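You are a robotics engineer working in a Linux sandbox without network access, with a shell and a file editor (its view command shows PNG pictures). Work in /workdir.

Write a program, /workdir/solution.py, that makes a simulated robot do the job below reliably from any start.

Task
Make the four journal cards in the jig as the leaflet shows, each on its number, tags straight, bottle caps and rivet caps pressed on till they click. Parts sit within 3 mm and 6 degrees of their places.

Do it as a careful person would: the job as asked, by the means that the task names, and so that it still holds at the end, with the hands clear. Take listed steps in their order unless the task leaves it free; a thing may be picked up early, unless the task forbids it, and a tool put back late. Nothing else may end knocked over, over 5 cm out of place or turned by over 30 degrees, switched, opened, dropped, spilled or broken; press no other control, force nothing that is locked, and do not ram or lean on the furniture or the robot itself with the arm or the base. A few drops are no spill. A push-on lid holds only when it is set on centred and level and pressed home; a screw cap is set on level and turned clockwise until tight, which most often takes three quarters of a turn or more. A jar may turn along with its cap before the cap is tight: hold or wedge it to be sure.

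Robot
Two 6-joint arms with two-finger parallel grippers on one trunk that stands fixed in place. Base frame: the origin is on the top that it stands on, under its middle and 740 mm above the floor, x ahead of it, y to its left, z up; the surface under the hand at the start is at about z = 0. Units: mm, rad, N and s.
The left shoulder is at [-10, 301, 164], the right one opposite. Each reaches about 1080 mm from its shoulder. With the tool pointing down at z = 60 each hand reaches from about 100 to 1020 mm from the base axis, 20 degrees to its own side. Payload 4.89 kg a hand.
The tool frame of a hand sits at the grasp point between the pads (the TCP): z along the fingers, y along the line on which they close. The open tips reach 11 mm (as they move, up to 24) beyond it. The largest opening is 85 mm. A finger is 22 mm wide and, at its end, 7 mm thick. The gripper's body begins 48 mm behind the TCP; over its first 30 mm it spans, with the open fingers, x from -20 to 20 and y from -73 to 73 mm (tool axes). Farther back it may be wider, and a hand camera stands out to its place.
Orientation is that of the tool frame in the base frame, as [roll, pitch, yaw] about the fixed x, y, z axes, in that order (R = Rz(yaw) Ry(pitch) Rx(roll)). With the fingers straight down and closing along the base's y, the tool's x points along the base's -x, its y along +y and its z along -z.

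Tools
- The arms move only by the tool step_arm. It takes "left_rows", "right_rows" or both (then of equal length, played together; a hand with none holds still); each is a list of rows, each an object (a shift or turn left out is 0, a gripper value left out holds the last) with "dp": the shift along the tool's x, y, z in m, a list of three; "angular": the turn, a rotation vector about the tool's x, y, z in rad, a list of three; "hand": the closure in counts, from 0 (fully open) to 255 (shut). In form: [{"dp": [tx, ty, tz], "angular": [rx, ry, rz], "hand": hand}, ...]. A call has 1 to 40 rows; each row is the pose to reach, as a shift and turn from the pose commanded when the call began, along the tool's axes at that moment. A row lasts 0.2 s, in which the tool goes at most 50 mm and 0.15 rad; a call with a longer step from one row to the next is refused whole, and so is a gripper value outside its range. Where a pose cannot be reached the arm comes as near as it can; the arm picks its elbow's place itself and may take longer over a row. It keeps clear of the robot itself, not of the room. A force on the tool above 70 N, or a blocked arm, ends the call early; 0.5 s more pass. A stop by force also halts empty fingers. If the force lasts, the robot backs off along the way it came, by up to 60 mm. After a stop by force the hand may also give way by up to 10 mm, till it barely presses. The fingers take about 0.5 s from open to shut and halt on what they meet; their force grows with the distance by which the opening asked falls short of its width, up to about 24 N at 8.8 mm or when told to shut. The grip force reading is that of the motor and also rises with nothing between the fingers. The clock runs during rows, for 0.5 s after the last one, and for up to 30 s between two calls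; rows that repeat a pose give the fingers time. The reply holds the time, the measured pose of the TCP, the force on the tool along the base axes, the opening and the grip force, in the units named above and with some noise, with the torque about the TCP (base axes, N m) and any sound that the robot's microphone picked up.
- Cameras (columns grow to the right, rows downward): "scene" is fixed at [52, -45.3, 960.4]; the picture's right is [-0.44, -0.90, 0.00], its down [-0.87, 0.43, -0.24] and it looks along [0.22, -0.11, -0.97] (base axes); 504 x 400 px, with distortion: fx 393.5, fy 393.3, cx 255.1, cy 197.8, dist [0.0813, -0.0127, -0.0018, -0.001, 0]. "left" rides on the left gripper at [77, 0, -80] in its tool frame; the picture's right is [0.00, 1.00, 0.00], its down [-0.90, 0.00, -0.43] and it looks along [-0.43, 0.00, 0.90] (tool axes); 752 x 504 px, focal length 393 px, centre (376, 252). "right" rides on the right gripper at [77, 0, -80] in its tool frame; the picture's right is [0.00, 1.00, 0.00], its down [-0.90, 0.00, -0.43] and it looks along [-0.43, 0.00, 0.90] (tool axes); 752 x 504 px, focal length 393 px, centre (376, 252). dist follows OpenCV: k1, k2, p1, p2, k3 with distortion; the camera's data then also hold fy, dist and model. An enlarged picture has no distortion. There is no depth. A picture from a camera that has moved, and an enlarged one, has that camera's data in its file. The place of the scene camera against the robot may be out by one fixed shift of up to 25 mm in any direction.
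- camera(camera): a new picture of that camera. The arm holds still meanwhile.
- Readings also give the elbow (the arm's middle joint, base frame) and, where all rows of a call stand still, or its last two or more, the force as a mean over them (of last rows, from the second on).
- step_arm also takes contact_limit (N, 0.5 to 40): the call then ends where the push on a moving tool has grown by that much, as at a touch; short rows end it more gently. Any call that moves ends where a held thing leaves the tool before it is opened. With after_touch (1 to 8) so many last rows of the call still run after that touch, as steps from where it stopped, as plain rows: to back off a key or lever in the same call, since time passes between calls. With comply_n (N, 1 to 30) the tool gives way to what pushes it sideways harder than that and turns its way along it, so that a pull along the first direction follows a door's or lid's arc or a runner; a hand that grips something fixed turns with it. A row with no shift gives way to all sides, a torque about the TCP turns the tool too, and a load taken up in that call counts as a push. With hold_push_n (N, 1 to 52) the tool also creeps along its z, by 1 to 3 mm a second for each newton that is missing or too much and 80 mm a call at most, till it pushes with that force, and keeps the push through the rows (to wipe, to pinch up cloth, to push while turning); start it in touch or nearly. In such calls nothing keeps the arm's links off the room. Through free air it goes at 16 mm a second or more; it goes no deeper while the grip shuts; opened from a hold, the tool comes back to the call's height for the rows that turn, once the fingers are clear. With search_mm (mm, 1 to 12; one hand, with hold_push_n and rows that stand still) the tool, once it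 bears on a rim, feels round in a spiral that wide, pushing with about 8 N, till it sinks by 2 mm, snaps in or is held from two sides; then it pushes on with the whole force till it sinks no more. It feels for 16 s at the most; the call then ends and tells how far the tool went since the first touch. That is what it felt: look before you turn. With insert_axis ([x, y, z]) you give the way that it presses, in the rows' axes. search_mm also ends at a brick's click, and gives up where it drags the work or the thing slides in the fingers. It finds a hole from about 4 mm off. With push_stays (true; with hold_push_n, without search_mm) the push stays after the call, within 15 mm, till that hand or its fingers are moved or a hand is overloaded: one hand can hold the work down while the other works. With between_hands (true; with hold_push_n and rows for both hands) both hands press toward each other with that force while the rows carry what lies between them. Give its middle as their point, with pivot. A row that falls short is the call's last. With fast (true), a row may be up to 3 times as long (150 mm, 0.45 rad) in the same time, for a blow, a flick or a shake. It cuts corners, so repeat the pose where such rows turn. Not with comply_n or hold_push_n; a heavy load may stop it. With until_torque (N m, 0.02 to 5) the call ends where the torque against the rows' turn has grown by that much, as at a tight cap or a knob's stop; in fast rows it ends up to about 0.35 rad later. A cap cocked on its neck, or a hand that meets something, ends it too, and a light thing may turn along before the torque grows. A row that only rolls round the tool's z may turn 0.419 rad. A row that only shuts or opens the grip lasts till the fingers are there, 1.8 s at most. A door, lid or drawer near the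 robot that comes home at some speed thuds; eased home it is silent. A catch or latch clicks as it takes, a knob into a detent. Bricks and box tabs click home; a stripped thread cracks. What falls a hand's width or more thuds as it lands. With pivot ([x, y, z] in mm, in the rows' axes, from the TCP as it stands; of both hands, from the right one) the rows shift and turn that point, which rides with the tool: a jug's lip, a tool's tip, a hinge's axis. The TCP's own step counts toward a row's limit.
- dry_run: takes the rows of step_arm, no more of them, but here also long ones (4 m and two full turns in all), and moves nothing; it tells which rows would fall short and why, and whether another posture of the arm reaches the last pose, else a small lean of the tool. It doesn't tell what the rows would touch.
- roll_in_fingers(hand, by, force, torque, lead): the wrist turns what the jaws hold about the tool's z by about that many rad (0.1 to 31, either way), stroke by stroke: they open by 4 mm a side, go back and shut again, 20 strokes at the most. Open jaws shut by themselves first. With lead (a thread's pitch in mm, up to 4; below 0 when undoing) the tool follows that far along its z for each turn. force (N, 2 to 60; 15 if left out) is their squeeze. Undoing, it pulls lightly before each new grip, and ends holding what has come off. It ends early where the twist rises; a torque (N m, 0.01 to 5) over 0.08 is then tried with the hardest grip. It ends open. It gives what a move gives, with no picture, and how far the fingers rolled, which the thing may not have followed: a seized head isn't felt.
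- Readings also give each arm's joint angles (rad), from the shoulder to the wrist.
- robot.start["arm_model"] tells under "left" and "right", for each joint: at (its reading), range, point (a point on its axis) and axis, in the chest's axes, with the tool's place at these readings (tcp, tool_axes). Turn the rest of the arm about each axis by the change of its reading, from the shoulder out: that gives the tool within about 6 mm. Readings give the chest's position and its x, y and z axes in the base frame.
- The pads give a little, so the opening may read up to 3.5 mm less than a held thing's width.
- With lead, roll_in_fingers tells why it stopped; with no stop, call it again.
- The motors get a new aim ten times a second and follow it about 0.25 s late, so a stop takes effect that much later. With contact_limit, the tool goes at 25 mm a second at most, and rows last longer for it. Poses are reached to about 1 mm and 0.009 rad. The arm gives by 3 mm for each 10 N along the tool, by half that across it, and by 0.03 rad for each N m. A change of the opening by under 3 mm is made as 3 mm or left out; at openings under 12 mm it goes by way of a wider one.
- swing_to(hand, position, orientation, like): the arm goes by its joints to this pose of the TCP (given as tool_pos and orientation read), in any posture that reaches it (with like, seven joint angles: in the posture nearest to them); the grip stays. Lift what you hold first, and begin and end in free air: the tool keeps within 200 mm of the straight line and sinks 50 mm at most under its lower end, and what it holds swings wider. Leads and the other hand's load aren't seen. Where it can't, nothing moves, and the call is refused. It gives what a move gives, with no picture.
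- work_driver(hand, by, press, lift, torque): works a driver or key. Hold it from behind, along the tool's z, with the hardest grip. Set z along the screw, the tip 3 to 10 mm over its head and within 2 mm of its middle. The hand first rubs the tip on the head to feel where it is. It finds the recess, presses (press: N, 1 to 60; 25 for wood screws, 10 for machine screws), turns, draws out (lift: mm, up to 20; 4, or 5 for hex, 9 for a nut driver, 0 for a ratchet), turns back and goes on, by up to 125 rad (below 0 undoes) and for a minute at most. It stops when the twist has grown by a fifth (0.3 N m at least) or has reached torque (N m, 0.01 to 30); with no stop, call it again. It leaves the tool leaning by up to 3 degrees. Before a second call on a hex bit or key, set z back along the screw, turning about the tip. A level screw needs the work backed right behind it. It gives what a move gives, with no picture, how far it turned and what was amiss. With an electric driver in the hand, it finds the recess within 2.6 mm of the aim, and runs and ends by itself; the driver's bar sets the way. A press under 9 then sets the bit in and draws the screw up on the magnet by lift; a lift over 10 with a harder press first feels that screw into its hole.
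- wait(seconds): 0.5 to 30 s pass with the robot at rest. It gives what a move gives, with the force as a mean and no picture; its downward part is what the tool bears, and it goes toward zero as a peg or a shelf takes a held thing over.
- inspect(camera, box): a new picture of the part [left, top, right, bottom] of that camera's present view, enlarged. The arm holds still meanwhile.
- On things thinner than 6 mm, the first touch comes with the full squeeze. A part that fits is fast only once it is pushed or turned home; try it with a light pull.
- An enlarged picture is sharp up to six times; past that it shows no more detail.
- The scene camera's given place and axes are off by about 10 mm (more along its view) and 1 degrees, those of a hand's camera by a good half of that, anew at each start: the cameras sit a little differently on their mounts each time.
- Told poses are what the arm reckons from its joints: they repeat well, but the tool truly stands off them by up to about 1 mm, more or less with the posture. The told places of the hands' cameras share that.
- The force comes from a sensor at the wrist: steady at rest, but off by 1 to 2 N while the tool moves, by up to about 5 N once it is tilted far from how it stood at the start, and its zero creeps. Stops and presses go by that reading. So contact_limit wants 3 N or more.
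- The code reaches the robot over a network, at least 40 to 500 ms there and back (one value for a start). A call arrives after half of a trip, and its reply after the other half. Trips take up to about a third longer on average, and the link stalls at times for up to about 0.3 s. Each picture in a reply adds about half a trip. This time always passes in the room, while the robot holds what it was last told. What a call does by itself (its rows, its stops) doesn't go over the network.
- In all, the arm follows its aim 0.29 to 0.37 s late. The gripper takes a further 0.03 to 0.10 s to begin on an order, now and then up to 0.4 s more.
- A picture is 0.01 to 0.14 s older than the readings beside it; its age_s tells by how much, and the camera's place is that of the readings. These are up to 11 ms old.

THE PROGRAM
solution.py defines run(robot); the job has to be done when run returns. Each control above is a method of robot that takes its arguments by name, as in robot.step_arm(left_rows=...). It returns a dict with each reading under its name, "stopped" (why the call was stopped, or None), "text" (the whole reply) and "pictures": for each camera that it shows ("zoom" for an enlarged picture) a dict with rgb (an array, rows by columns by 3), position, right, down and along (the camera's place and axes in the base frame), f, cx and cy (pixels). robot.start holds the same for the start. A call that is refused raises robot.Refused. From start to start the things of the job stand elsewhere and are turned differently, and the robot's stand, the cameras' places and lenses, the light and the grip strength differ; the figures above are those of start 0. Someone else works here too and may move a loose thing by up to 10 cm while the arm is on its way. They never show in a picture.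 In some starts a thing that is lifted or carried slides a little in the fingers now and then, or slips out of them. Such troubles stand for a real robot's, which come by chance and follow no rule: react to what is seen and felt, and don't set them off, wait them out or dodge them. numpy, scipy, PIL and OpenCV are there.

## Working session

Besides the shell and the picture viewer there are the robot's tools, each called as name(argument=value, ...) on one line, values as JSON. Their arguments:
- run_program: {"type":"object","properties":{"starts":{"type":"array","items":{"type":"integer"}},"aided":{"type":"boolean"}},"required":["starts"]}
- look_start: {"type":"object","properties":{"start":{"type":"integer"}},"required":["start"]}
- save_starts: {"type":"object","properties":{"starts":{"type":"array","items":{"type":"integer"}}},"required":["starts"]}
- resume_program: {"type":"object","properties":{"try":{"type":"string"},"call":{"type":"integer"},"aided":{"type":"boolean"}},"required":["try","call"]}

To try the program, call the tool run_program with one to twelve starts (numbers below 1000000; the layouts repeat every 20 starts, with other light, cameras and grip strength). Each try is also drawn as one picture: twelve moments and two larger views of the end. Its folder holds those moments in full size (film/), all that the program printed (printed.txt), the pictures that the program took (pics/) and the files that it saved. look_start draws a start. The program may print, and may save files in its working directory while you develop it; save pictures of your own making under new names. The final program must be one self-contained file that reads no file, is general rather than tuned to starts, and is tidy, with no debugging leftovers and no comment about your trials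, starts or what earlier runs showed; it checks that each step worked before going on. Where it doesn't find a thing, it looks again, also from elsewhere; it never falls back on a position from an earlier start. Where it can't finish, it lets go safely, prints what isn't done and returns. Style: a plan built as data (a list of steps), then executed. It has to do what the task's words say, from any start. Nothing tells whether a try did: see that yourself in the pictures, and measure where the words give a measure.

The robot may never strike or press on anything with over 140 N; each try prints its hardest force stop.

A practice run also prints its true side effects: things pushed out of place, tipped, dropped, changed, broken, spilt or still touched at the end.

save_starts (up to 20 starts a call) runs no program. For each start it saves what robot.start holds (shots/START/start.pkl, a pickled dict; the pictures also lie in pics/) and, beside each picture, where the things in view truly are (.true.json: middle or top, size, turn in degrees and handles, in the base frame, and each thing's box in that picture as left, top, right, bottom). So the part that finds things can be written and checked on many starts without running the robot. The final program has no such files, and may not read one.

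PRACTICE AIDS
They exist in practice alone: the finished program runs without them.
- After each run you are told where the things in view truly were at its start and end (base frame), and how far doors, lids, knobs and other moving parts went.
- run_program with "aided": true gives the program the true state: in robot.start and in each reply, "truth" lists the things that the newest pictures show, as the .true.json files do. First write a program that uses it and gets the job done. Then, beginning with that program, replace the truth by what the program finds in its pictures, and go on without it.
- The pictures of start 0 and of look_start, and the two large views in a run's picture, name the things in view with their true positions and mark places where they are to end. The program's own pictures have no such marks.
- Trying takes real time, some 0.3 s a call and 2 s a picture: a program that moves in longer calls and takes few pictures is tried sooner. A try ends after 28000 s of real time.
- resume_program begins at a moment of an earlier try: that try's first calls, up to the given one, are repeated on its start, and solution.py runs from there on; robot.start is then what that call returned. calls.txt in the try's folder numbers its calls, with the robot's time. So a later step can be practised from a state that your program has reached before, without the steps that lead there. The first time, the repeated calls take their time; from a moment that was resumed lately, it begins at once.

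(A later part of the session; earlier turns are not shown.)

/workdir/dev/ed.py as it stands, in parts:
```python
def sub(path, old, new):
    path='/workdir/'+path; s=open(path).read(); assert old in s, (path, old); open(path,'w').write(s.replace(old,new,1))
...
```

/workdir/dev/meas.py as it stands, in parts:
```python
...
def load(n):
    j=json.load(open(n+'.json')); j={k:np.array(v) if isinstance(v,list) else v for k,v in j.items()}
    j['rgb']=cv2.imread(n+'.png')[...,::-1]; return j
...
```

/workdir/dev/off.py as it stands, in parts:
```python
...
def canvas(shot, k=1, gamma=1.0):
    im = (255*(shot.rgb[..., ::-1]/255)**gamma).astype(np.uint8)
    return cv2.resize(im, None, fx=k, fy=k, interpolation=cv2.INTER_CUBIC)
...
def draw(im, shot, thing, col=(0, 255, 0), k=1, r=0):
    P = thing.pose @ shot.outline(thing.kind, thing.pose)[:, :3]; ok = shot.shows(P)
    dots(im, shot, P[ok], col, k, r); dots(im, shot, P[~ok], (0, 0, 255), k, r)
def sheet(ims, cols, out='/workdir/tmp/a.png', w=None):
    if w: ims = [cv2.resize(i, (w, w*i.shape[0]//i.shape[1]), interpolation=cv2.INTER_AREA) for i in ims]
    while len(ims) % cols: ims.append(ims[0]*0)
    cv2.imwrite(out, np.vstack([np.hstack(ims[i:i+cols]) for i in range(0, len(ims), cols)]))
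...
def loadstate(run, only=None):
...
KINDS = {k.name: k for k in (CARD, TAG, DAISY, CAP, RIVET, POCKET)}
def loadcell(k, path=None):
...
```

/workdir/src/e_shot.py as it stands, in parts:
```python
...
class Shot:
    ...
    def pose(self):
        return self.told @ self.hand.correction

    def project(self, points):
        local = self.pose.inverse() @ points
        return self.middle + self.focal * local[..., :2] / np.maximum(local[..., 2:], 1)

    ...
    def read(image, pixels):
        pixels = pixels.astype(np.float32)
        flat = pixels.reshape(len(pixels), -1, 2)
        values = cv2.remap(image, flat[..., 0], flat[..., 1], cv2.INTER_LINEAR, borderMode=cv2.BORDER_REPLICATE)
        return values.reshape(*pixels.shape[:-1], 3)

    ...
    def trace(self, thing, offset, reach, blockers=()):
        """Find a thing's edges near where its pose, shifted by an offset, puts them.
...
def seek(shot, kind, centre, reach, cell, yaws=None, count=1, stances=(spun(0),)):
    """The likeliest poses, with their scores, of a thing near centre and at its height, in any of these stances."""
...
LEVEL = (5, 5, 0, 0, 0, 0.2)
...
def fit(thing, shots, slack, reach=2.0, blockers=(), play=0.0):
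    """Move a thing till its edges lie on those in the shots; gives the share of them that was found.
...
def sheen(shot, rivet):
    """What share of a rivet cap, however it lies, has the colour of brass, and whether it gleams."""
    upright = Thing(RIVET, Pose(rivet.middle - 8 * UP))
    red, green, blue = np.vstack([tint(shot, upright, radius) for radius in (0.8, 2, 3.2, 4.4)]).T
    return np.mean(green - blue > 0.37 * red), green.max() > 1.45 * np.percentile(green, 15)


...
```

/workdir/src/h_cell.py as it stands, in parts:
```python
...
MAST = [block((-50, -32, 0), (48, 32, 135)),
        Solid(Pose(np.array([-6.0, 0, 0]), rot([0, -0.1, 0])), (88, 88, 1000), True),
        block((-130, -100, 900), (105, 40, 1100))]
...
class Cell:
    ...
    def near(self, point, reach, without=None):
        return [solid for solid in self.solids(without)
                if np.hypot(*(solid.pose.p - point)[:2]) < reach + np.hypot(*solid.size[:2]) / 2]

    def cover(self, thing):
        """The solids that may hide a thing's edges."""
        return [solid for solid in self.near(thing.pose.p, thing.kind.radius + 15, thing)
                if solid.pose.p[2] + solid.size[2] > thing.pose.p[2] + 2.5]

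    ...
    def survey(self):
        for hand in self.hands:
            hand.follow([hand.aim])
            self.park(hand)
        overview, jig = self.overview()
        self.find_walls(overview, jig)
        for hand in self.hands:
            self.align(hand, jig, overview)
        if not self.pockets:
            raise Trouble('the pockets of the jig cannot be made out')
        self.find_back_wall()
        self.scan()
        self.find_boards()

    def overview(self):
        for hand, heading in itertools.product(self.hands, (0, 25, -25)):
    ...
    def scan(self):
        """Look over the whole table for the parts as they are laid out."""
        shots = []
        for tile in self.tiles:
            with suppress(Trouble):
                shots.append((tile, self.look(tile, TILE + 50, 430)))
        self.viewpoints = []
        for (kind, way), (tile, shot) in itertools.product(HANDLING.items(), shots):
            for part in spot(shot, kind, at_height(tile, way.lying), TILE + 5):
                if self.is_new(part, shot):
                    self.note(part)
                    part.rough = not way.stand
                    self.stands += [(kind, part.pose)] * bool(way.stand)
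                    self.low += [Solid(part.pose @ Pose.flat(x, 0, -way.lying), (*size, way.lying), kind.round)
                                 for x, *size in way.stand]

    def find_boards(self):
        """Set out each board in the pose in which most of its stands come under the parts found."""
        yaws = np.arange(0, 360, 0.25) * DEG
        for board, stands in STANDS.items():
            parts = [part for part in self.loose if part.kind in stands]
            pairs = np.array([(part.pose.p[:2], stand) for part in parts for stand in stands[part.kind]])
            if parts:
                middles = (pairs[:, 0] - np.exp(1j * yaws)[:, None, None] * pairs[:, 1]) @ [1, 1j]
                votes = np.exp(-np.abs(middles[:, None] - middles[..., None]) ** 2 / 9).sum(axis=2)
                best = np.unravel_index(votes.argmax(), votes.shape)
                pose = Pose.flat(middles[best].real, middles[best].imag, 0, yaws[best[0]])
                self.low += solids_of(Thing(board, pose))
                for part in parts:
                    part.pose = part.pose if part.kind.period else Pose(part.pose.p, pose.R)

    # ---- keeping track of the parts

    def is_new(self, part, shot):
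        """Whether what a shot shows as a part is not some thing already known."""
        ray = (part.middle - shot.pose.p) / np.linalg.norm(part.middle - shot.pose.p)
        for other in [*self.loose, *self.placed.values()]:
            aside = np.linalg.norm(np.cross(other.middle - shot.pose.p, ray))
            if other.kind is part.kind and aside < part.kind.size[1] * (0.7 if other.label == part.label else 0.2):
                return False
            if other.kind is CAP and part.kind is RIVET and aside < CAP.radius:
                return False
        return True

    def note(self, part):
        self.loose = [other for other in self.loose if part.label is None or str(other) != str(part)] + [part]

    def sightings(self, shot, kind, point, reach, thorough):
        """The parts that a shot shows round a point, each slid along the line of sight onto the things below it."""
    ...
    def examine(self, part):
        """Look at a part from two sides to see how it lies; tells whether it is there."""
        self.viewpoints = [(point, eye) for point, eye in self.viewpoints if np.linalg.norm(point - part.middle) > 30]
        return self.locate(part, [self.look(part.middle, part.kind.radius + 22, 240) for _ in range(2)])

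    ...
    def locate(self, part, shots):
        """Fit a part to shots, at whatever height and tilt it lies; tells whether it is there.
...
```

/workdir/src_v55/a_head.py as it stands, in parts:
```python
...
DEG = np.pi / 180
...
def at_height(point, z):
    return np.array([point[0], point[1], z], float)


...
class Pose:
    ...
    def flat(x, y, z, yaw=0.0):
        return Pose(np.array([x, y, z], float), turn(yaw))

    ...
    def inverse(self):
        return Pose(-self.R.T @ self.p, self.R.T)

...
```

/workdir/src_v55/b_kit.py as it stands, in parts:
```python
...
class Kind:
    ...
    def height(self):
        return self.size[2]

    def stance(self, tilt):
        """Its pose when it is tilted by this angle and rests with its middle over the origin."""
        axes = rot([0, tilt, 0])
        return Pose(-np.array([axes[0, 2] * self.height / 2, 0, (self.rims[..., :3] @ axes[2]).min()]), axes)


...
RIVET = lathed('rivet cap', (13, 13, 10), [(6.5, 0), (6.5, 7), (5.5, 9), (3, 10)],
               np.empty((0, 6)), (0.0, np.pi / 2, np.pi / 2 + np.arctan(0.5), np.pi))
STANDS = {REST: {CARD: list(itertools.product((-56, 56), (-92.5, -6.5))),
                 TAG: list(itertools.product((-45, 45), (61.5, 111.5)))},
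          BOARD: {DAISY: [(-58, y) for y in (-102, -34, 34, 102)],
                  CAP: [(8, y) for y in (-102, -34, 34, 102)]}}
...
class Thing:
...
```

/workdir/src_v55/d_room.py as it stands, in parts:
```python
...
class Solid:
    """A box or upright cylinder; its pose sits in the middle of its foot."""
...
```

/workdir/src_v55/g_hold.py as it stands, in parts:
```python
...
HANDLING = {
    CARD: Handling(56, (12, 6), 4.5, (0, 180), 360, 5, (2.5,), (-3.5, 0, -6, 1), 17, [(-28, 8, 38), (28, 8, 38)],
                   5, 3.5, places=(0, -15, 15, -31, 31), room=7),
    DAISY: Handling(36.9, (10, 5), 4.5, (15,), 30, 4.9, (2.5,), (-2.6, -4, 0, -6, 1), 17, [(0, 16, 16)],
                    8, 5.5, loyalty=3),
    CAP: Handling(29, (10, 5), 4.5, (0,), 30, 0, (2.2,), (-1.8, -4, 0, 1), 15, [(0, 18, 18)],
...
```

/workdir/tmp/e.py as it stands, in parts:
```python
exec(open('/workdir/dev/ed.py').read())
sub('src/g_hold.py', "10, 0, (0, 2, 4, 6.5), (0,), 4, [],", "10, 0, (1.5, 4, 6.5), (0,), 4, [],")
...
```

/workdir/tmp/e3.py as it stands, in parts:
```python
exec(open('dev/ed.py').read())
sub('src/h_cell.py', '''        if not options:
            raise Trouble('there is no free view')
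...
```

View /workdir/tmp/a.png

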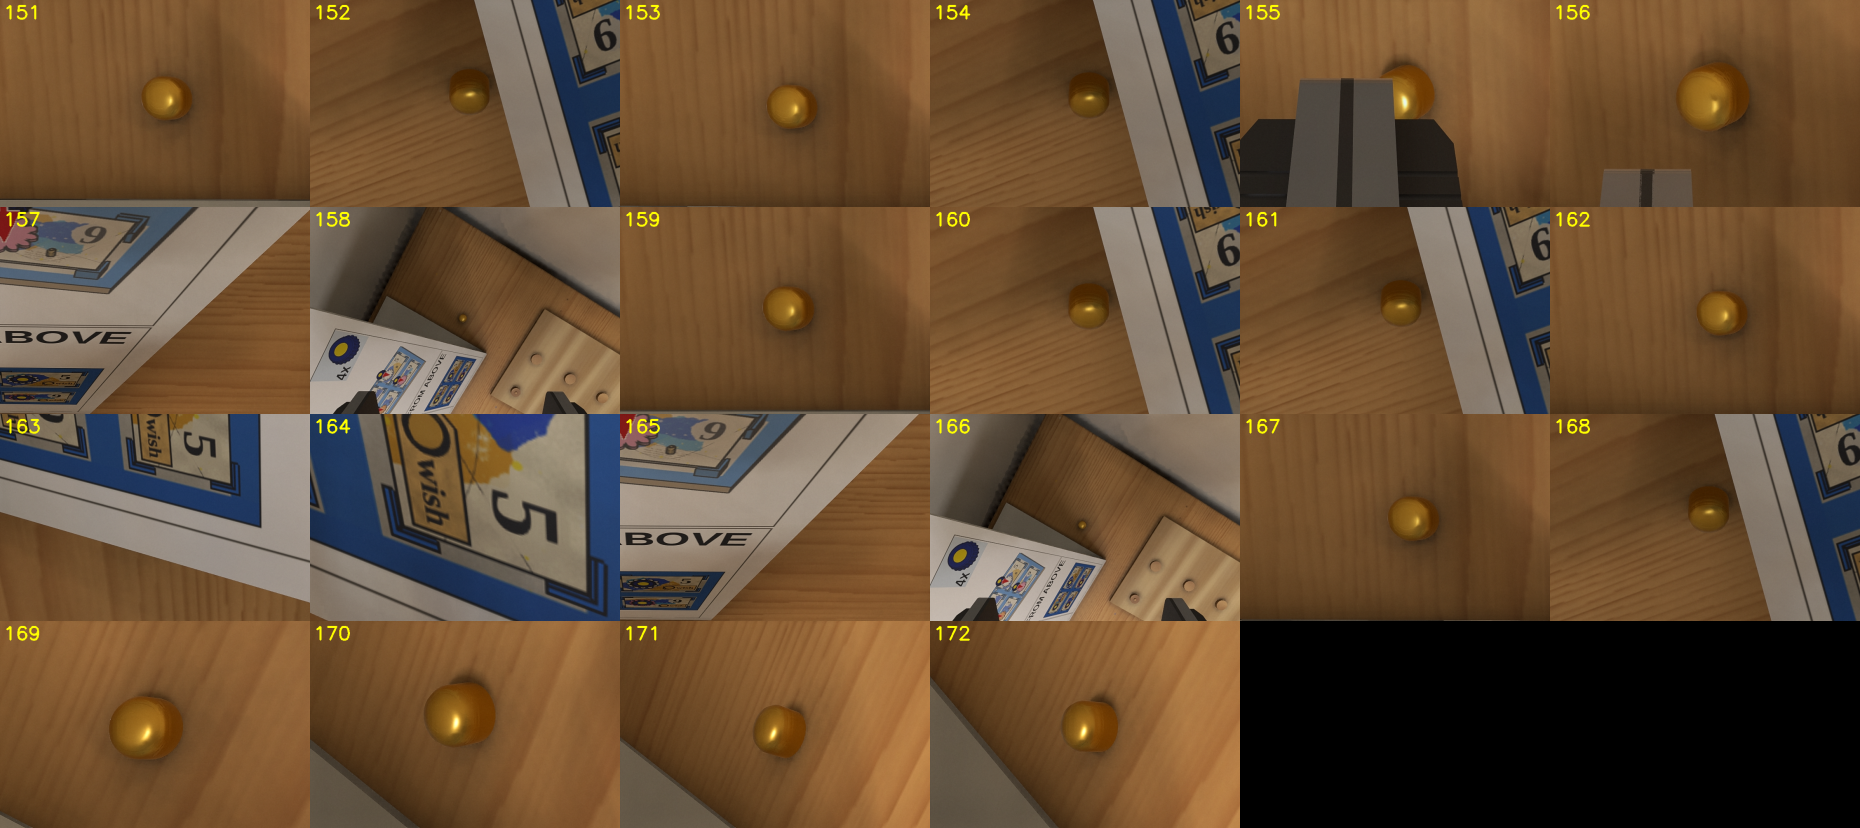

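```bash
cd /workdir && cat > tmp/m362.py <<'EOF'
exec(open('/workdir/dev/off.py').read())
pairs=[(151,152),(153,154),(155,156),(159,160),(161,162),(167,168),(169,170)]
st,hands,shots=loadstate('057_start362',sum(pairs,()))
print(st.keys())
ims=[]
for pair in pairs:
    ss=[shots[k] for k in pair]
    out=[]
    for s in ss:
        t=Thing(RIVET,Pose.flat(593,-401,0)); sh=fit(t,[s],LEVEL,2.5)
        out.append((s.hand.side,t.pose.p,round(sh,2),sheen(s,t),len(s.trace(t,0,1)[0])))
    t=Thing(RIVET,Pose.flat(593,-401,0)); sh=fit(t,ss,LEVEL,2.5,(),0.5)
    print(pair,'both',round(sh,2),t.pose.p); [print('    ',o) for o in out]
    for s in ss:
        k=3; im=canvas(s,k); draw(im,s,t,k=k,r=2); u,v=s.project(t.middle).astype(int)
        ims.append(cv2.resize(np.pad(im,((400,400),(400,400),(0,0)))[v*k+400-330:v*k+400+330,u*k+400-330:u*k+400+330],(300,300),interpolation=cv2.INTER_AREA))
sheet(ims,6)
EOF
python tmp/m362.py; head -30 runs/057_start362/log.txt | cut -c1-220
```

```text
dict_keys(['shots', 'fits', 'cal', 'tiles', 'ntall', 'things', 'solids', 'files'])
(151, 152) both 0.9 [ 593.08 -401.2    -0.  ]
     ('right', array([ 593.18, -400.92,   -0.  ]), np.float64(0.96), (np.float64(1.0), np.True_), 48)
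     ('right', array([ 593.08, -401.2 ,   -0.  ]), np.float64(0.91), (np.float64(1.0), np.True_), 48)
(153, 154) both 0.86 [ 592.9  -401.04   -0.  ]
     ('right', array([ 593.22, -400.81,   -0.  ]), np.float64(0.95), (np.float64(1.0), np.True_), 48)
     ('right', array([ 592.89, -401.04,   -0.  ]), np.float64(0.88), (np.float64(1.0), np.True_), 48)
(155, 156) both 0.0 [ 593.19 -401.02   -0.  ]
     ('right', array([ 593., -401.,    0.]), np.float64(0.0), (np.float64(0.6145833333333334), np.True_), 0)
     ('right', array([ 593.19, -401.02,   -0.  ]), np.float64(0.93), (np.float64(1.0), np.True_), 48)
(159, 160) both 0.89 [ 592.99 -400.98   -0.  ]
     ('right', array([ 593.21, -400.96,   -0.  ]), np.float64(0.95), (np.float64(1.0), np.True_), 48)
     ('right', array([ 592.99, -400.97,   -0.  ]), np.float64(0.9), (np.float64(1.0), np.True_), 48)
(161, 162) both 0.95 [ 593.37 -401.     -0.  ]
     ('right', array([ 593.24, -401.07,   -0.  ]), np.float64(0.96), (np.float64(1.0), np.True_), 48)
     ('right', array([ 593.37, -400.99,   -0.  ]), np.float64(0.95), (np.float64(1.0), np.True_), 48)
(167, 168) both 0.87 [ 592.92 -400.82   -0.  ]
     ('right', array([ 592.99, -400.69,   -0.  ]), np.float64(0.95), (np.float64(1.0), np.True_), 48)
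     ('right', array([ 592.91, -400.82,   -0.  ]), np.float64(0.88), (np.float64(1.0), np.True_), 48)
(169, 170) both 0.95 [ 593.19 -400.62   -0.  ]
     ('left', array([ 593.06, -400.56,   -0.  ]), np.float64(0.96), (np.float64(1.0), np.True_), 48)
     ('left', array([ 593.19, -400.63,   -0.  ]), np.float64(0.95), (np.float64(0.9583333333333334), np.True_), 48)
[21 41s] align right True [ 1.85  3.26 -0.54] [11.96 -2.6  -1.23] [ 334.86 -159.39   12.  ] yaw -90.0 tilt 0.0
[36 73s] align left True [-0.32 -4.53 -1.75] [ 4.3  -8.92 -6.71] [ 334.86 -159.39   12.  ] yaw -90.0 tilt 0.0
[38 80s] back wall 691.6157923971494 side [ 399.   -537.89    0.  ] leaflet [ 529.86 -158.39    0.  ] shot 15
[59 117s] survey [4, 4, 4, 5, 4] [[165.0, -340.0], [432.0, -502.0], [591.0, -399.0], [473.0, -248.0]]
[59 117s] == card 8 
[59 117s]   choose right cost -0.7 lean 0 cam down yaw -91 depth -3.5 at 0 open 68  direct [356.25 151.67  17.  ] cpu 0.0
[63 135s]   locate True card 8 [356.03 150.94  17.  ] yaw -90.8 tilt 0.0 was [356.25 151.67  17.  ] shares [0.88, 0.88, 0.88] 3 shots [26, 27] 
[69 144s]   feel 4 False settled [ 0.37  0.06 -0.08] 5 end [ 0.27  0.36 -0.08] z 33.1 F [ 0.2 -0.9 -0.7]
[70 146s]   pinched gap 55.9
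[75 152s]   base pocket 8 [ 381.05 -104.56   12.  ] yaw -90.1 tilt 0.0 moved [ 0.14 -0.13 -0.  ] share 1.0 shots [28, 29]
[75 152s]   gauge d_tool [-0.07 -0.14 -0.  ] rot [ 0.63 -0.21  0.18] shares [0.87, 0.96, 0.78] shot 29 carried [ 380.48 -103.93   66.1 ] yaw -90.4 tilt 0.6 
[79 160s]   feel 4.5 False settled [-0.15 -0.41  0.3 ] 3 end [-0.15 -0.31  1.3 ] z 36.2 F [-0.6 -0.8  2.6]
[82 163s]   seated True [0.27 0.2  0.  ] yaw 0.1 tilt 0.0 share 0.89 shot 30 
[82 163s] == card 5 
[82 163s]   choose right cost -0.8 lean 0 cam down yaw -91 depth -3.5 at 0 open 68  direct [270.03 152.55  17.  ] cpu 0.0
[86 168s]   locate True card 5 [270.15 152.08  17.  ] yaw -90.8 tilt 0.0 was [270.03 152.55  17.  ] shares [0.84, 0.84, 0.83] 7 shots [31, 32] 
[88 173s]   feel 4 False settled [ 0.35  0.02 -0.18] 1 end [ 0.15 -0.18  0.32] z 33.5 F [-0.6  0.1 -0.3]
[89 174s]   pinched gap 55.9
[94 182s]   base pocket 5 [ 381.06 -214.42   12.  ] yaw -90.1 tilt 0.0 moved [ 0.25  0.01 -0.  ] share 1.0 shots [33, 34]
[94 182s]   gauge d_tool [ 0.07 -0.64  0.  ] rot [-0.    0.    0.03] shares [0.88, 0.95, 0.91] shot 34 carried [ 380.96 -214.62   65.5 ] yaw -90.4 tilt 0.2 
[97 188s]   feel 4.5 True settled [ 0.33  0.02 -0.3 ] 2 end [0.13 0.02 1.7 ] z 36.9 F [ 0.7 -0.8  0.7]
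[100 191s]   seated True [ 0.13 -0.21  0.  ] yaw -0.4 tilt 0.0 share 0.97 shot 35 
[100 191s] == card 3 
[100 191s]   choose right cost -0.5 lean 0 cam down yaw 89 depth -3.5 at 0 open 68  direct [354.71  39.47  17.  ] cpu 0.0
[104 200s]   locate True card 3 [354.48  38.95  17.  ] yaw -90.8 tilt 0.0 was [354.71  39.47  17.  ] shares [0.91, 0.91, 0.91] 3 shots [36, 37] 
[110 209s]   feel 4 False settled [-0.48 -0.15 -0.08] 5 end [-0.28  0.15  0.12] z 33.3 F [-1.   0.3  0. ]
[111 211s]   pinched gap 55.9
[116 217s]   base pocket 3 [ 288.89 -104.74   12.  ] yaw -90.1 tilt 0.0 moved [-0.02 -0.39 -0.  ] share 1.0 shots [38, 39]
[116 217s]   gauge d_tool [-0.51  0.03  0.  ] rot [ 2.49 -0.71  0.43] shares [0.69, 0.83, 0.91] shot 39 carried [ 288.7  -104.92   65.2 ] yaw -90.8 tilt 2.7 
[122 226s]   feel 4.5 True settled [0.04 0.79 0.22] 5 end [0.44 0.59 4.02] z 39.0 F [-0.1 -0.7  0.8]
```

View /workdir/tmp/a.png

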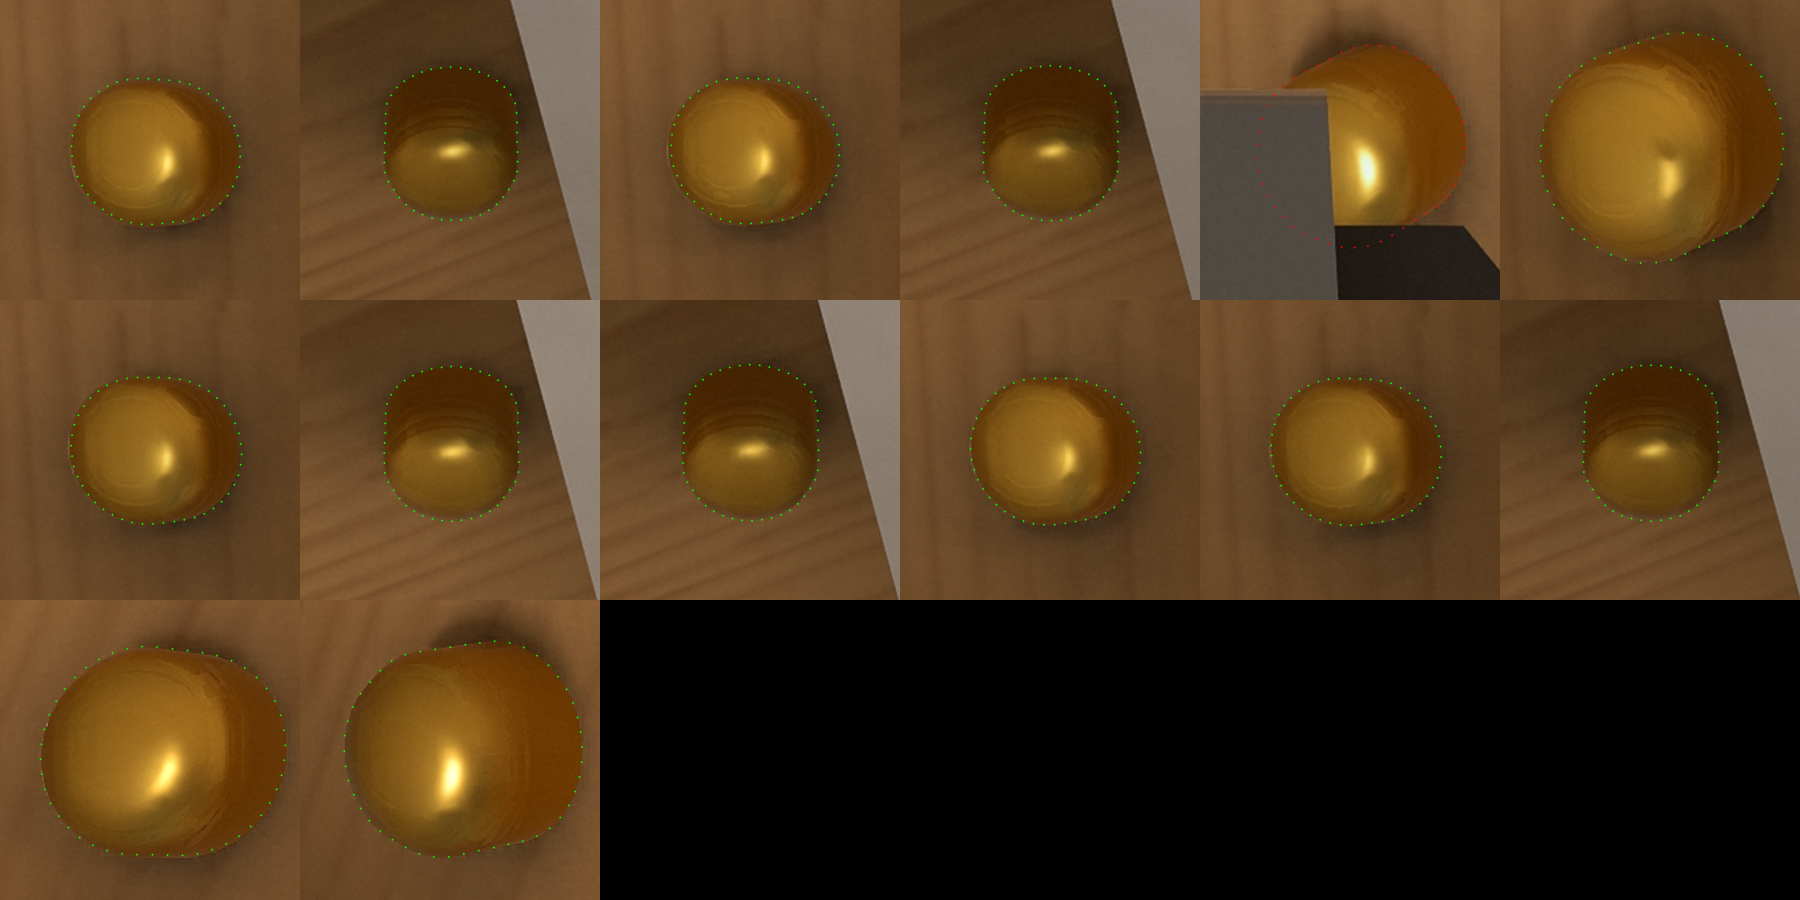

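```bash
cd /workdir && cat > tmp/m362b.py <<'EOF'
exec(open('/workdir/dev/off.py').read())
pairs=[(151,152),(153,154),(155,156),(159,160),(161,162),(163,164),(167,168),(169,170)]
st,hands,shots=loadstate('057_start362',sum(pairs,()))
cell=loadcell(2,'/workdir/runs/057_start362/state.pkl'); cell.loose=[]
l=cell.tall[len(MAST)+1]; print('leaflet',l.pose.p,l.pose.yaw/DEG,l.size)
for pair in pairs:
    ss=[shots[k] for k in pair]
    look = pair not in ((155,156),(163,164),(169,170))
    if look:
        for s in ss: s.blockers = s.blockers + cell.tall
    for filt in (0,1):
        t=Thing(RIVET,Pose.flat(593,-401,0),rough=look)
        n=[len(s.trace(t,0,1)[0]) for s in ss]
        use=[s for s,k in zip(ss,n) if k>=24] or ss if filt else ss
        print(pair,n,filt,cell.locate(t,use),t.pose.p,round(t.pose.tilt/DEG))
EOF
python tmp/m362b.py; grep -n -A12 "def hidden" src/f_hand.py; grep -n -A22 "def blockers" src/f_hand.py; grep -n -A22 "def shoot" src/f_hand.py
```

```text
leaflet [ 619.12 -158.39  119.1 ] 0.0 (297.0, 424.0, 10)
(151, 152) [48, 48] 0 True [ 593.09 -401.11   -0.  ] 0
(151, 152) [48, 48] 1 True [ 593.09 -401.11   -0.  ] 0
(153, 154) [48, 48] 0 True [ 593.24 -401.17   -0.42] 0
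(153, 154) [48, 48] 1 True [ 593.24 -401.17   -0.42] 0
(155, 156) [0, 48] 0 False [ 593. -401.    0.] 0
(155, 156) [0, 48] 1 True [ 591.68 -401.48   10.  ] 180
(159, 160) [48, 48] 0 True [ 593.5  -401.13   -0.62] 1
(159, 160) [48, 48] 1 True [ 593.5  -401.13   -0.62] 1
(161, 162) [48, 48] 0 True [ 592.39 -400.9    10.  ] 180
(161, 162) [48, 48] 1 True [ 592.39 -400.9    10.  ] 180
(163, 164) [48, 48] 0 False [ 593. -401.    0.] 0
(163, 164) [48, 48] 1 False [ 593. -401.    0.] 0
(167, 168) [48, 48] 0 True [ 592.46 -396.06    6.5 ] 90
(167, 168) [48, 48] 1 True [ 592.46 -396.06    6.5 ] 90
(169, 170) [48, 48] 0 True [ 591.61 -401.69   10.  ] 180
(169, 170) [48, 48] 1 True [ 591.61 -401.69   10.  ] 180
226:    def hidden(self, pose, points, solids):
227-        """The share of the points that the arm or these solids hide from the camera."""
228-        shares = np.linspace(0.03, 0.6, 12)[:, None, None]
229-        rays = (points + shares * (pose @ CAMERA_MOUNT.p - points)).reshape(-1, 3)
230-        return (Obstacles(solids, self.bulk(pose)).distance(rays).reshape(len(shares), -1) < 0).any(axis=0).mean()
231-
232-    def blockers(self, pose):
233-        """The parts of the gripper that are in front of the camera."""
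234-        tip, half = tip_reach(self.gap), self.gap / 2
235-        boxes = [block((-21, -76, tip - 110), (21, 76, tip - 62))]
236-        for side in (-1, 1):
237-            for inner, outer, width, back, front in ((0, 14, 13, 40, -2), (-1, 24, 15, 52, 30), (-1, 45, 19, 64, 46)):
238-                low, high = sorted((side * (half + inner), side * (half + outer)))
232:    def blockers(self, pose):
233-        """The parts of the gripper that are in front of the camera."""
234-        tip, half = tip_reach(self.gap), self.gap / 2
235-        boxes = [block((-21, -76, tip - 110), (21, 76, tip - 62))]
236-        for side in (-1, 1):
237-            for inner, outer, width, back, front in ((0, 14, 13, 40, -2), (-1, 24, 15, 52, 30), (-1, 45, 19, 64, 46)):
238-                low, high = sorted((side * (half + inner), side * (half + outer)))
239-                boxes.append(block((-width, low, tip - back), (width, high, tip - front)))
240-        return [Solid(pose @ box.pose, box.size) for box in boxes]
241-
242-    def shoot(self, points=None):
243-        """A picture enlarged to take in these points, or the whole view."""
244-        size = np.array(self.lens['rgb'].shape[1::-1], float)
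245-        middle, half = size / 2, size / 2
246-        if points is not None:
247-            local = (self.pose @ CAMERA_MOUNT @ self.correction).inverse() @ points
248-            pixels = self.lens['f'] * local[:, :2] / np.maximum(local[:, 2:], 1) + [self.lens['cx'], self.lens['cy']]
249-            low, high = np.clip(pixels.min(axis=0), 0, size), np.clip(pixels.max(axis=0), 0, size)
250-            half = size / 2 * np.clip(((high - low) / size).max(), 1 / 6, 1)
251-            middle = np.clip((low + high) / 2, half, size - half)
252-        box = [int(round(v)) for v in (*(middle - half), *(middle + half))]
253-        picture = self.robot.inspect(camera=self.side, box=box)['pictures']['zoom']
254-        load = [Solid(self.carried @ Pose(-2 * UP), np.add(self.load.kind.size, 4))] if self.load else []
242:    def shoot(self, points=None):
243-        """A picture enlarged to take in these points, or the whole view."""
244-        size = np.array(self.lens['rgb'].shape[1::-1], float)
245-        middle, half = size / 2, size / 2
246-        if points is not None:
247-            local = (self.pose @ CAMERA_MOUNT @ self.correction).inverse() @ points
248-            pixels = self.lens['f'] * local[:, :2] / np.maximum(local[:, 2:], 1) + [self.lens['cx'], self.lens['cy']]
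249-            low, high = np.clip(pixels.min(axis=0), 0, size), np.clip(pixels.max(axis=0), 0, size)
250-            half = size / 2 * np.clip(((high - low) / size).max(), 1 / 6, 1)
251-            middle = np.clip((low + high) / 2, half, size - half)
252-        box = [int(round(v)) for v in (*(middle - half), *(middle + half))]
253-        picture = self.robot.inspect(camera=self.side, box=box)['pictures']['zoom']
254-        load = [Solid(self.carried @ Pose(-2 * UP), np.add(self.load.kind.size, 4))] if self.load else []
255-        return Shot(picture, self, self.blockers(self.pose), load)
```

```bash
cd /workdir && cat > tmp/m362c.py <<'EOF'
exec(open('/workdir/dev/off.py').read())
pairs=[(151,152),(153,154),(159,160),(161,162),(167,168),(169,170)]
st,hands,shots=loadstate('057_start362',sum(pairs,()))
cell=loadcell(2,'/workdir/runs/057_start362/state.pkl'); cell.loose=[]
for pair in pairs:
    ss=[shots[k] for k in pair]
    part=Thing(RIVET,Pose.flat(593,-401,0))
    print(pair, {round(so.pose.p[2]+so.size[2],1) for so in cell.near(part.middle,12,part)}, len(cell.cover(part)))
    for s in ss:
        (start,score),=seek(s,RIVET,at_height(part.middle,0),14,0.6,stances=[RIVET.stance(0)])
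        t=Thing(RIVET,start); f=fit(t,ss,LEVEL,2.5,cell.cover(part),0.5)
        t2=Thing(RIVET,t.pose); f2=fit(t2,ss,LEVEL,2.5,cell.cover(part),0.5)
        t3=Thing(RIVET,start); f3=fit(t3,ss,LEVEL,1.0,cell.cover(part),0.5)
        print('   ',start.p,round(score,2),'->',t.pose.p,round(f,2),' again',t2.pose.p,round(f2,2),' short',t3.pose.p,round(f3,2))
EOF
python tmp/m362c.py
```

```text
(151, 152) {np.float64(0.0), np.float64(17.0)} 1
    [ 593. -401.    0.] 0.84 -> [ 593.09 -401.11   -0.  ] 0.82  again [ 593.09 -401.11   -0.  ] 0.82  short [ 593.09 -401.11   -0.  ] 0.82
    [ 593. -401.    0.] 0.84 -> [ 593.09 -401.11   -0.  ] 0.82  again [ 593.09 -401.11   -0.  ] 0.82  short [ 593.09 -401.11   -0.  ] 0.82
(153, 154) {np.float64(0.0), np.float64(17.0)} 1
    [ 593. -401.    0.] 0.84 -> [ 592.9  -400.94   -0.  ] 0.78  again [ 592.9  -400.94   -0.  ] 0.78  short [ 592.9  -400.94   -0.  ] 0.78
    [ 592.4 -401.     0. ] 0.81 -> [ 592.9  -400.94   -0.  ] 0.78  again [ 592.9  -400.94   -0.  ] 0.78  short [ 592.9  -400.94   -0.  ] 0.78
(159, 160) {np.float64(0.0), np.float64(17.0)} 1
    [ 593. -401.    0.] 0.84 -> [ 592.99 -400.88   -0.  ] 0.83  again [ 592.99 -400.88   -0.  ] 0.83  short [ 592.99 -400.88   -0.  ] 0.83
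    [ 593. -401.    0.] 0.82 -> [ 592.99 -400.88   -0.  ] 0.83  again [ 592.99 -400.88   -0.  ] 0.83  short [ 592.99 -400.88   -0.  ] 0.83
(161, 162) {np.float64(0.0), np.float64(17.0)} 1
    [ 593. -401.    0.] 0.83 -> [ 593.4  -400.93   -0.  ] 0.95  again [ 593.4  -400.93   -0.  ] 0.95  short [ 593.4  -400.93   -0.  ] 0.95
    [ 593. -401.    0.] 0.83 -> [ 593.4  -400.93   -0.  ] 0.95  again [ 593.4  -400.93   -0.  ] 0.95  short [ 593.4  -400.93   -0.  ] 0.95
(167, 168) {np.float64(0.0), np.float64(17.0)} 1
    [ 593. -401.    0.] 0.82 -> [ 592.9 -400.7   -0. ] 0.82  again [ 592.9 -400.7   -0. ] 0.82  short [ 592.9 -400.7   -0. ] 0.82
    [ 592.4 -400.4    0. ] 0.82 -> [ 592.9 -400.7   -0. ] 0.82  again [ 592.9 -400.7   -0. ] 0.82  short [ 592.9 -400.7   -0. ] 0.82
(169, 170) {np.float64(0.0), np.float64(17.0)} 1
    [ 593.  -400.4    0. ] 0.85 -> [ 593.21 -400.6    -0.  ] 0.96  again [ 593.21 -400.6    -0.  ] 0.96  short [ 593.21 -400.6    -0.  ] 0.96
    [ 593. -401.    0.] 0.83 -> [ 593.21 -400.6    -0.  ] 0.96  again [ 593.21 -400.6    -0.  ] 0.96  short [ 593.21 -400.6    -0.  ] 0.96
```

```bash
cd /workdir && grep -n "survey" dev/dbg.py; grep -h " survey " runs/0[345]*/log.txt | sed 's/.*survey \(\[[^]]*\]\).*/\1/' | sort | uniq -c; grep " survey " runs/0[345]*/log.txt | grep -v "\[4, 4, 4, 4, [345]\]" | cut -c1-150; python - <<'EOF'
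exec(open('/workdir/dev/off.py').read())
st=pickle.load(open('/workdir/runs/057_start362/state.pkl','rb'))
for n,p,R,l in st['things']: print(n,p,l)
EOF
grep -n -B1 -A32 "^HANDLING\|class Handling" src/g_hold.py | head -70
```

```text
76:    wrapm(Cell, 'survey', lambda r, b, c: (dump('survey.pkl'), say('survey', [sum(p.kind is k for p in c.loose) for k in HANDLING], [p.pose.p[:2].round().tolist() for p in c.loose if p.kind is RIVET])))
     12 [4, 4, 4, 4, 3]
     88 [4, 4, 4, 4, 4]
      7 [4, 4, 4, 4, 5]
      2 [4, 4, 4, 5, 4]
runs/055_start302/log.txt:[60 127s] survey [4, 4, 4, 5, 4] [[167.0, -340.0], [434.0, -503.0], [593.0, -400.0], [474.0, -247.0]]
runs/057_start362/log.txt:[59 117s] survey [4, 4, 4, 5, 4] [[165.0, -340.0], [432.0, -502.0], [591.0, -399.0], [473.0, -248.0]]
pocket [ 381.05 -104.56   12.  ] 8
pocket [ 381.06 -214.42   12.  ] 5
pocket [ 288.89 -104.74   12.  ] 3
pocket [ 288.84 -214.61   12.  ] 9
card [ 381.03 -103.83   20.  ] 8
card [ 381.57 -214.41   20.  ] 5
card [ 288.17 -104.37   20.  ] 3
card [ 289.6 -214.1   20. ] 9
daisy [380.54 -84.93  23.  ] yellow
daisy [ 381.1  -194.78   23.  ] white
daisy [289.21 -83.33  23.  ] orange
daisy [ 288.72 -195.     23.  ] pink
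bottle cap [381.02 -84.09  26.  ] None
bottle cap [ 381.54 -193.78   26.  ] None
bottle cap [289.22 -83.25  26.  ] None
bottle cap [ 288.85 -193.9    26.  ] None
tag [ 367.43 -126.15   23.  ] None
tag [ 366.66 -237.96   23.  ] None
tag [ 272.94 -129.05   23.  ] None
tag [ 273.75 -238.96   23.  ] None
rivet cap [ 366.06 -115.64   26.  ] None
rivet cap [ 366.89 -224.79   26.  ] None
rivet cap [ 274.21 -115.75   26.  ] None
rivet cap [ 273.75 -225.01   26.  ] None
5-@dataclass
6:class Handling:
7-    """How a kind of part is held and fitted; heights count from its foot."""
8-    width: float            # between the pads
9-    plays: tuple            # by how much more they open to come down over it, the best first
10-    squeeze: float          # by how much less they are told to open when they hold it
11-    headings: tuple         # of the hand against the part, in degrees
12-    pitch: int              # the step, in degrees, by which the part may be spun
13-    span: float             # half the length along which the pads have to bear
14-    bearing: tuple          # the heights at which they can bear
15-    depths: tuple           # to which the fingertips may go, the best first
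16-    lying: float            # the foot's height where the part is laid out
17-    stand: list             # what it lies on there: rails or a peg, each as x, length and width
18-    lead: float             # how far above its seat it first meets the posts or guides
19-    engaged: float          # how far above its seat it is safe to let go
20-    loose: float = 0.0      # how far above its seat it rests till it is pressed on
21-    places: tuple = (0,)    # where along its x it may be held, the best first
22-    room: float = 0.0       # for the fingertips below its seat
23-    tipped: tuple = ()      # the tilts at which it is set down on its way back to upright
24-    detour: float = 12.0    # the cost of laying it down on the way
25-    loyalty: float = 0.5    # the worth of seating it turned just as it was laid out
26-    awkward: float = 30.0   # the cost of a grasp from which on dragging it clear is considered
27-
28-    @property
29-    def spins(self):
30-        return [spun(angle * DEG) for angle in range(0, 360, self.pitch)]
31-
32-
33:HANDLING = {
34-    CARD: Handling(56, (12, 6), 4.5, (0, 180), 360, 5, (2.5,), (-3.5, 0, -6, 1), 17, [(-28, 8, 38), (28, 8, 38)],
35-                   5, 3.5, places=(0, -15, 15, -31, 31), room=7),
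36-    DAISY: Handling(36.9, (10, 5), 4.5, (15,), 30, 4.9, (2.5,), (-2.6, -4, 0, -6, 1), 17, [(0, 16, 16)],
37-                    8, 5.5, loyalty=3),
38-    CAP: Handling(29, (10, 5), 4.5, (0,), 30, 0, (2.2,), (-1.8, -4, 0, 1), 15, [(0, 18, 18)],
39-                  5, 3.8, 1.3, tipped=(60 * DEG, 66 * DEG), loyalty=2),
40-    TAG: Handling(18, (10, 5), 4.5, (0, 180), 360, 3, (0.5, 2.5), (-2.6, -4, 0, -6, 1), 17, [(0, 26, 8)],
41-                  8, 5.5, places=(-6, 3, 13, -12), tipped=(74 * DEG,)),
42-    RIVET: Handling(13, (8,), 8, (0,), 10, 0, (1.5, 4, 6.5), (0,), 4, [],
43-                    5, 3.8, 1.9, tipped=(np.pi / 2, 22 * DEG), detour=5, awkward=14)}
44-LEANS = np.array([0, 6, 12, 18, 24, 30, 37, 45, 53, 60]) * DEG
45-FLATTEST = 76 * DEG     # lean of a hand that sets a part down
46-TILT_COST = 20.0        # of leaving a part tilted by one radian
47-LIFT, HOVER = 9.0, 82.0
48-
49-
50-@dataclass(eq=False)
51-class Hold:
52-    tool: Pose              # in the part's frame
53-    before: float           # the part's tilt where it is picked up
54-    after: float            # and where it is set down
55-    grounded: bool          # whether the fingertips go down to the surface that it lies on
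56-    cost: float
57-    width: float = 0.0      # of the part between the pads
58-    opening: float = 0.0    # of the fingers as they come down
59-    spin: float = 0.0       # of the tool round the part's axis, from the plane in which the part tips
60-
61-
62-def hovering(tool):
63-    """The pose, straight back from this one, in which the fingers clear all the parts."""
64-    return tool.shifted(tool.R[:, 2] * min(0, tool.p[2] - HOVER) / -tool.R[2, 2])
65-
```

```bash
cd /workdir && cat > tmp/dev_st.py <<'EOF'
exec(open('/workdir/dev/off.py').read())
dev=[]
for f in sorted(glob.glob('/workdir/runs/0[345]*/survey.pkl')):
    st=pickle.load(open(f,'rb'))
    for board,stands in STANDS.items():
        b=[Pose(p,R) for p,R,size,r in st['solids'] if tuple(size[:2])==board.size[:2]]
        if not b: continue
        for n,p,R,l in st['things']:
            if KINDS[n] in stands:
                d=np.hypot(*(b[0] @ np.array([(*q,0) for q in stands[KINDS[n]]]) - p)[:,:2].T).min()
                dev.append((d,f,n))
dev.sort(reverse=True); print(len(dev)); [print(d) for d in dev[:8]]
EOF
python tmp/dev_st.py; sed -n 1,50p src/d_room.py | grep -n -A16 "def solids_of"
```

```text
1218
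(np.float64(459.8728734487743), '/workdir/runs/055_start302/survey.pkl', 'tag')
(np.float64(459.46008991977106), '/workdir/runs/057_start362/survey.pkl', 'tag')
(np.float64(1.2541700845844463), '/workdir/runs/042_start255/survey.pkl', 'bottle cap')
(np.float64(0.9955992829777623), '/workdir/runs/042_start255/survey.pkl', 'daisy')
(np.float64(0.9845612698870904), '/workdir/runs/036_start104/survey.pkl', 'bottle cap')
(np.float64(0.9553802773757353), '/workdir/runs/036_start103/survey.pkl', 'bottle cap')
(np.float64(0.8947608775595224), '/workdir/runs/036_start104/survey.pkl', 'bottle cap')
(np.float64(0.8697654028267152), '/workdir/runs/055_start322/survey.pkl', 'bottle cap')
18:def solids_of(thing):
19-    """The solids that a thing is made of."""
20-    pose, kind = thing.pose, thing.kind
21-    solids = [Solid(pose, kind.size, kind.round)]
22-    if kind is CARD:
23-        solids += [Solid(pose @ Pose.flat(*post, CARD.height), POST_SIZE, True) for post in (DAISY_POST, TAG_POST)]
24-    if kind is POCKET:
25-        for sx, sy in itertools.product((-1, 1), repeat=2):
26-            solids += [Solid(pose @ Pose.flat(sx * 40.4, sy * 30.3, 0), (15.8, 3.6, GUIDE_HEIGHT)),
27-                       Solid(pose @ Pose.flat(sx * 46.4, sy * 24.3, 0), (3.8, 15.6, GUIDE_HEIGHT))]
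28-    return solids
29-
30-
31-def beyond(one, two):
32-    """The signed distance from a square corner, given those from its two faces."""
33-    return np.sqrt(np.maximum(one, 0) ** 2 + np.maximum(two, 0) ** 2) + np.minimum(np.maximum(one, two), 0)
34-
```

```bash
cd /workdir && python - <<'EOF'
exec(open('/workdir/dev/ed.py').read())
sub('src/h_cell.py', '''                    self.note(part)
                    part.rough = not way.stand
                    self.stands += [(kind, part.pose)] * bool(way.stand)
                    self.low += [Solid(part.pose @ Pose.flat(x, 0, -way.lying), (*size, way.lying), kind.round)
                                 for x, *size in way.stand]
''', '''                    self.note(part)
''')
sub('src/h_cell.py', '''                for part in parts:
                    part.pose = part.pose if part.kind.period else Pose(part.pose.p, pose.R)
''', '''                for part in parts:
                    if np.linalg.norm((pose.inverse() @ part.pose.p)[:2] - stands[part.kind], axis=1).min() < 5:
                        self.add_stand(part)
                        part.pose = part.pose if part.kind.period else Pose(part.pose.p, pose.R)

    def add_stand(self, part):
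        """Set out the rails or the peg under a part; that settles its height."""
        way, part.rough = HANDLING[part.kind], False
        self.stands.append((part.kind, part.pose))
        self.low += [Solid(part.pose @ Pose.flat(x, 0, -way.lying), (*size, way.lying), part.kind.round)
                     for x, *size in way.stand]

    def check_strays(self):
        """Forget what looked like a part away from its stands, unless a closer look bears it out."""
        for part in [part for part in self.loose if part.rough and HANDLING[part.kind].stand]:
            self.loose.remove(part)
            with suppress(Trouble):
                if self.examine(part):
                    self.note(part)
''')
sub('src/h_cell.py', '''        self.find_boards()
''', '''        self.find_boards()
        self.check_strays()
''')
EOF
./build.sh; awk 'length>120' src/*.py; python -c "import solution"; cat dev/endsheet.py; sed -n '/^def make_plan\|^def run\|^PLAN/,$p' src/i_work.py
```

```text
2219 solution.py
import sys, glob, cv2, numpy as np
runs = [d for a in sys.argv[2:] for d in sorted(glob.glob(f'/workdir/runs/{a}'))]
rows = []
for d in runs:
    fs = sorted(glob.glob(d + '/pics/*_zoom.png'), key=lambda f: int(f.split('/')[-1].split('_')[0]))[-16:]
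    ims = []
    for f in fs[::4]:
        im = cv2.imread(f); h, w = im.shape[:2]; s = min(h, w); im = im[(h-s)//2:(h+s)//2, (w-s)//2:(w+s)//2]
        m = int(s*0.08); im = cv2.resize(im[m:s-m, m:s-m], (230, 230), interpolation=cv2.INTER_AREA); ims.append(im)
    cv2.putText(ims[0], d.split('start')[1], (4, 18), 0, 0.6, (0, 255, 0), 2)
    rows.append(np.hstack(ims))
if len(rows) % 2: rows.append(rows[0]*0)
cv2.imwrite(sys.argv[1], np.vstack([np.hstack([a, np.zeros((230, 12, 3), np.uint8), b]) for a, b in zip(rows[::2], rows[1::2])]))
PLAN = [
    *(card_step(n) for n in NUMBERS),
    *(Step(DAISY, n, Pose.flat(*DAISY_POST, 3), CARD, colour) for n, colour in zip(NUMBERS, COLOURS)),
    *(Step(CAP, n, Pose.flat(*DAISY_POST, 6), DAISY) for n in NUMBERS),
    *(Step(TAG, n, TAG_PLACE, CARD) for n in NUMBERS),
    *(Step(RIVET, n, Pose.flat(*TAG_POST, 6), TAG) for n in NUMBERS),
    *(step for n in NUMBERS for step in (card_step(n, review=True), Step(TAG, n, TAG_PLACE, CARD, review=True)))]


def run(robot):
    cell = Cell(robot)
    try:
        cell.survey()
        faults = Fitter(cell).execute(PLAN)
    except SETBACKS as trouble:
        faults = {'all four cards': trouble}
    with suppress(Trouble):
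        cell.park(cell.active)
    for step, fault in faults.items():
        if fault:
            print(f'Not done: {step} ({fault}).')
    if not any(faults.values()):
        print('All four cards are made.')
```

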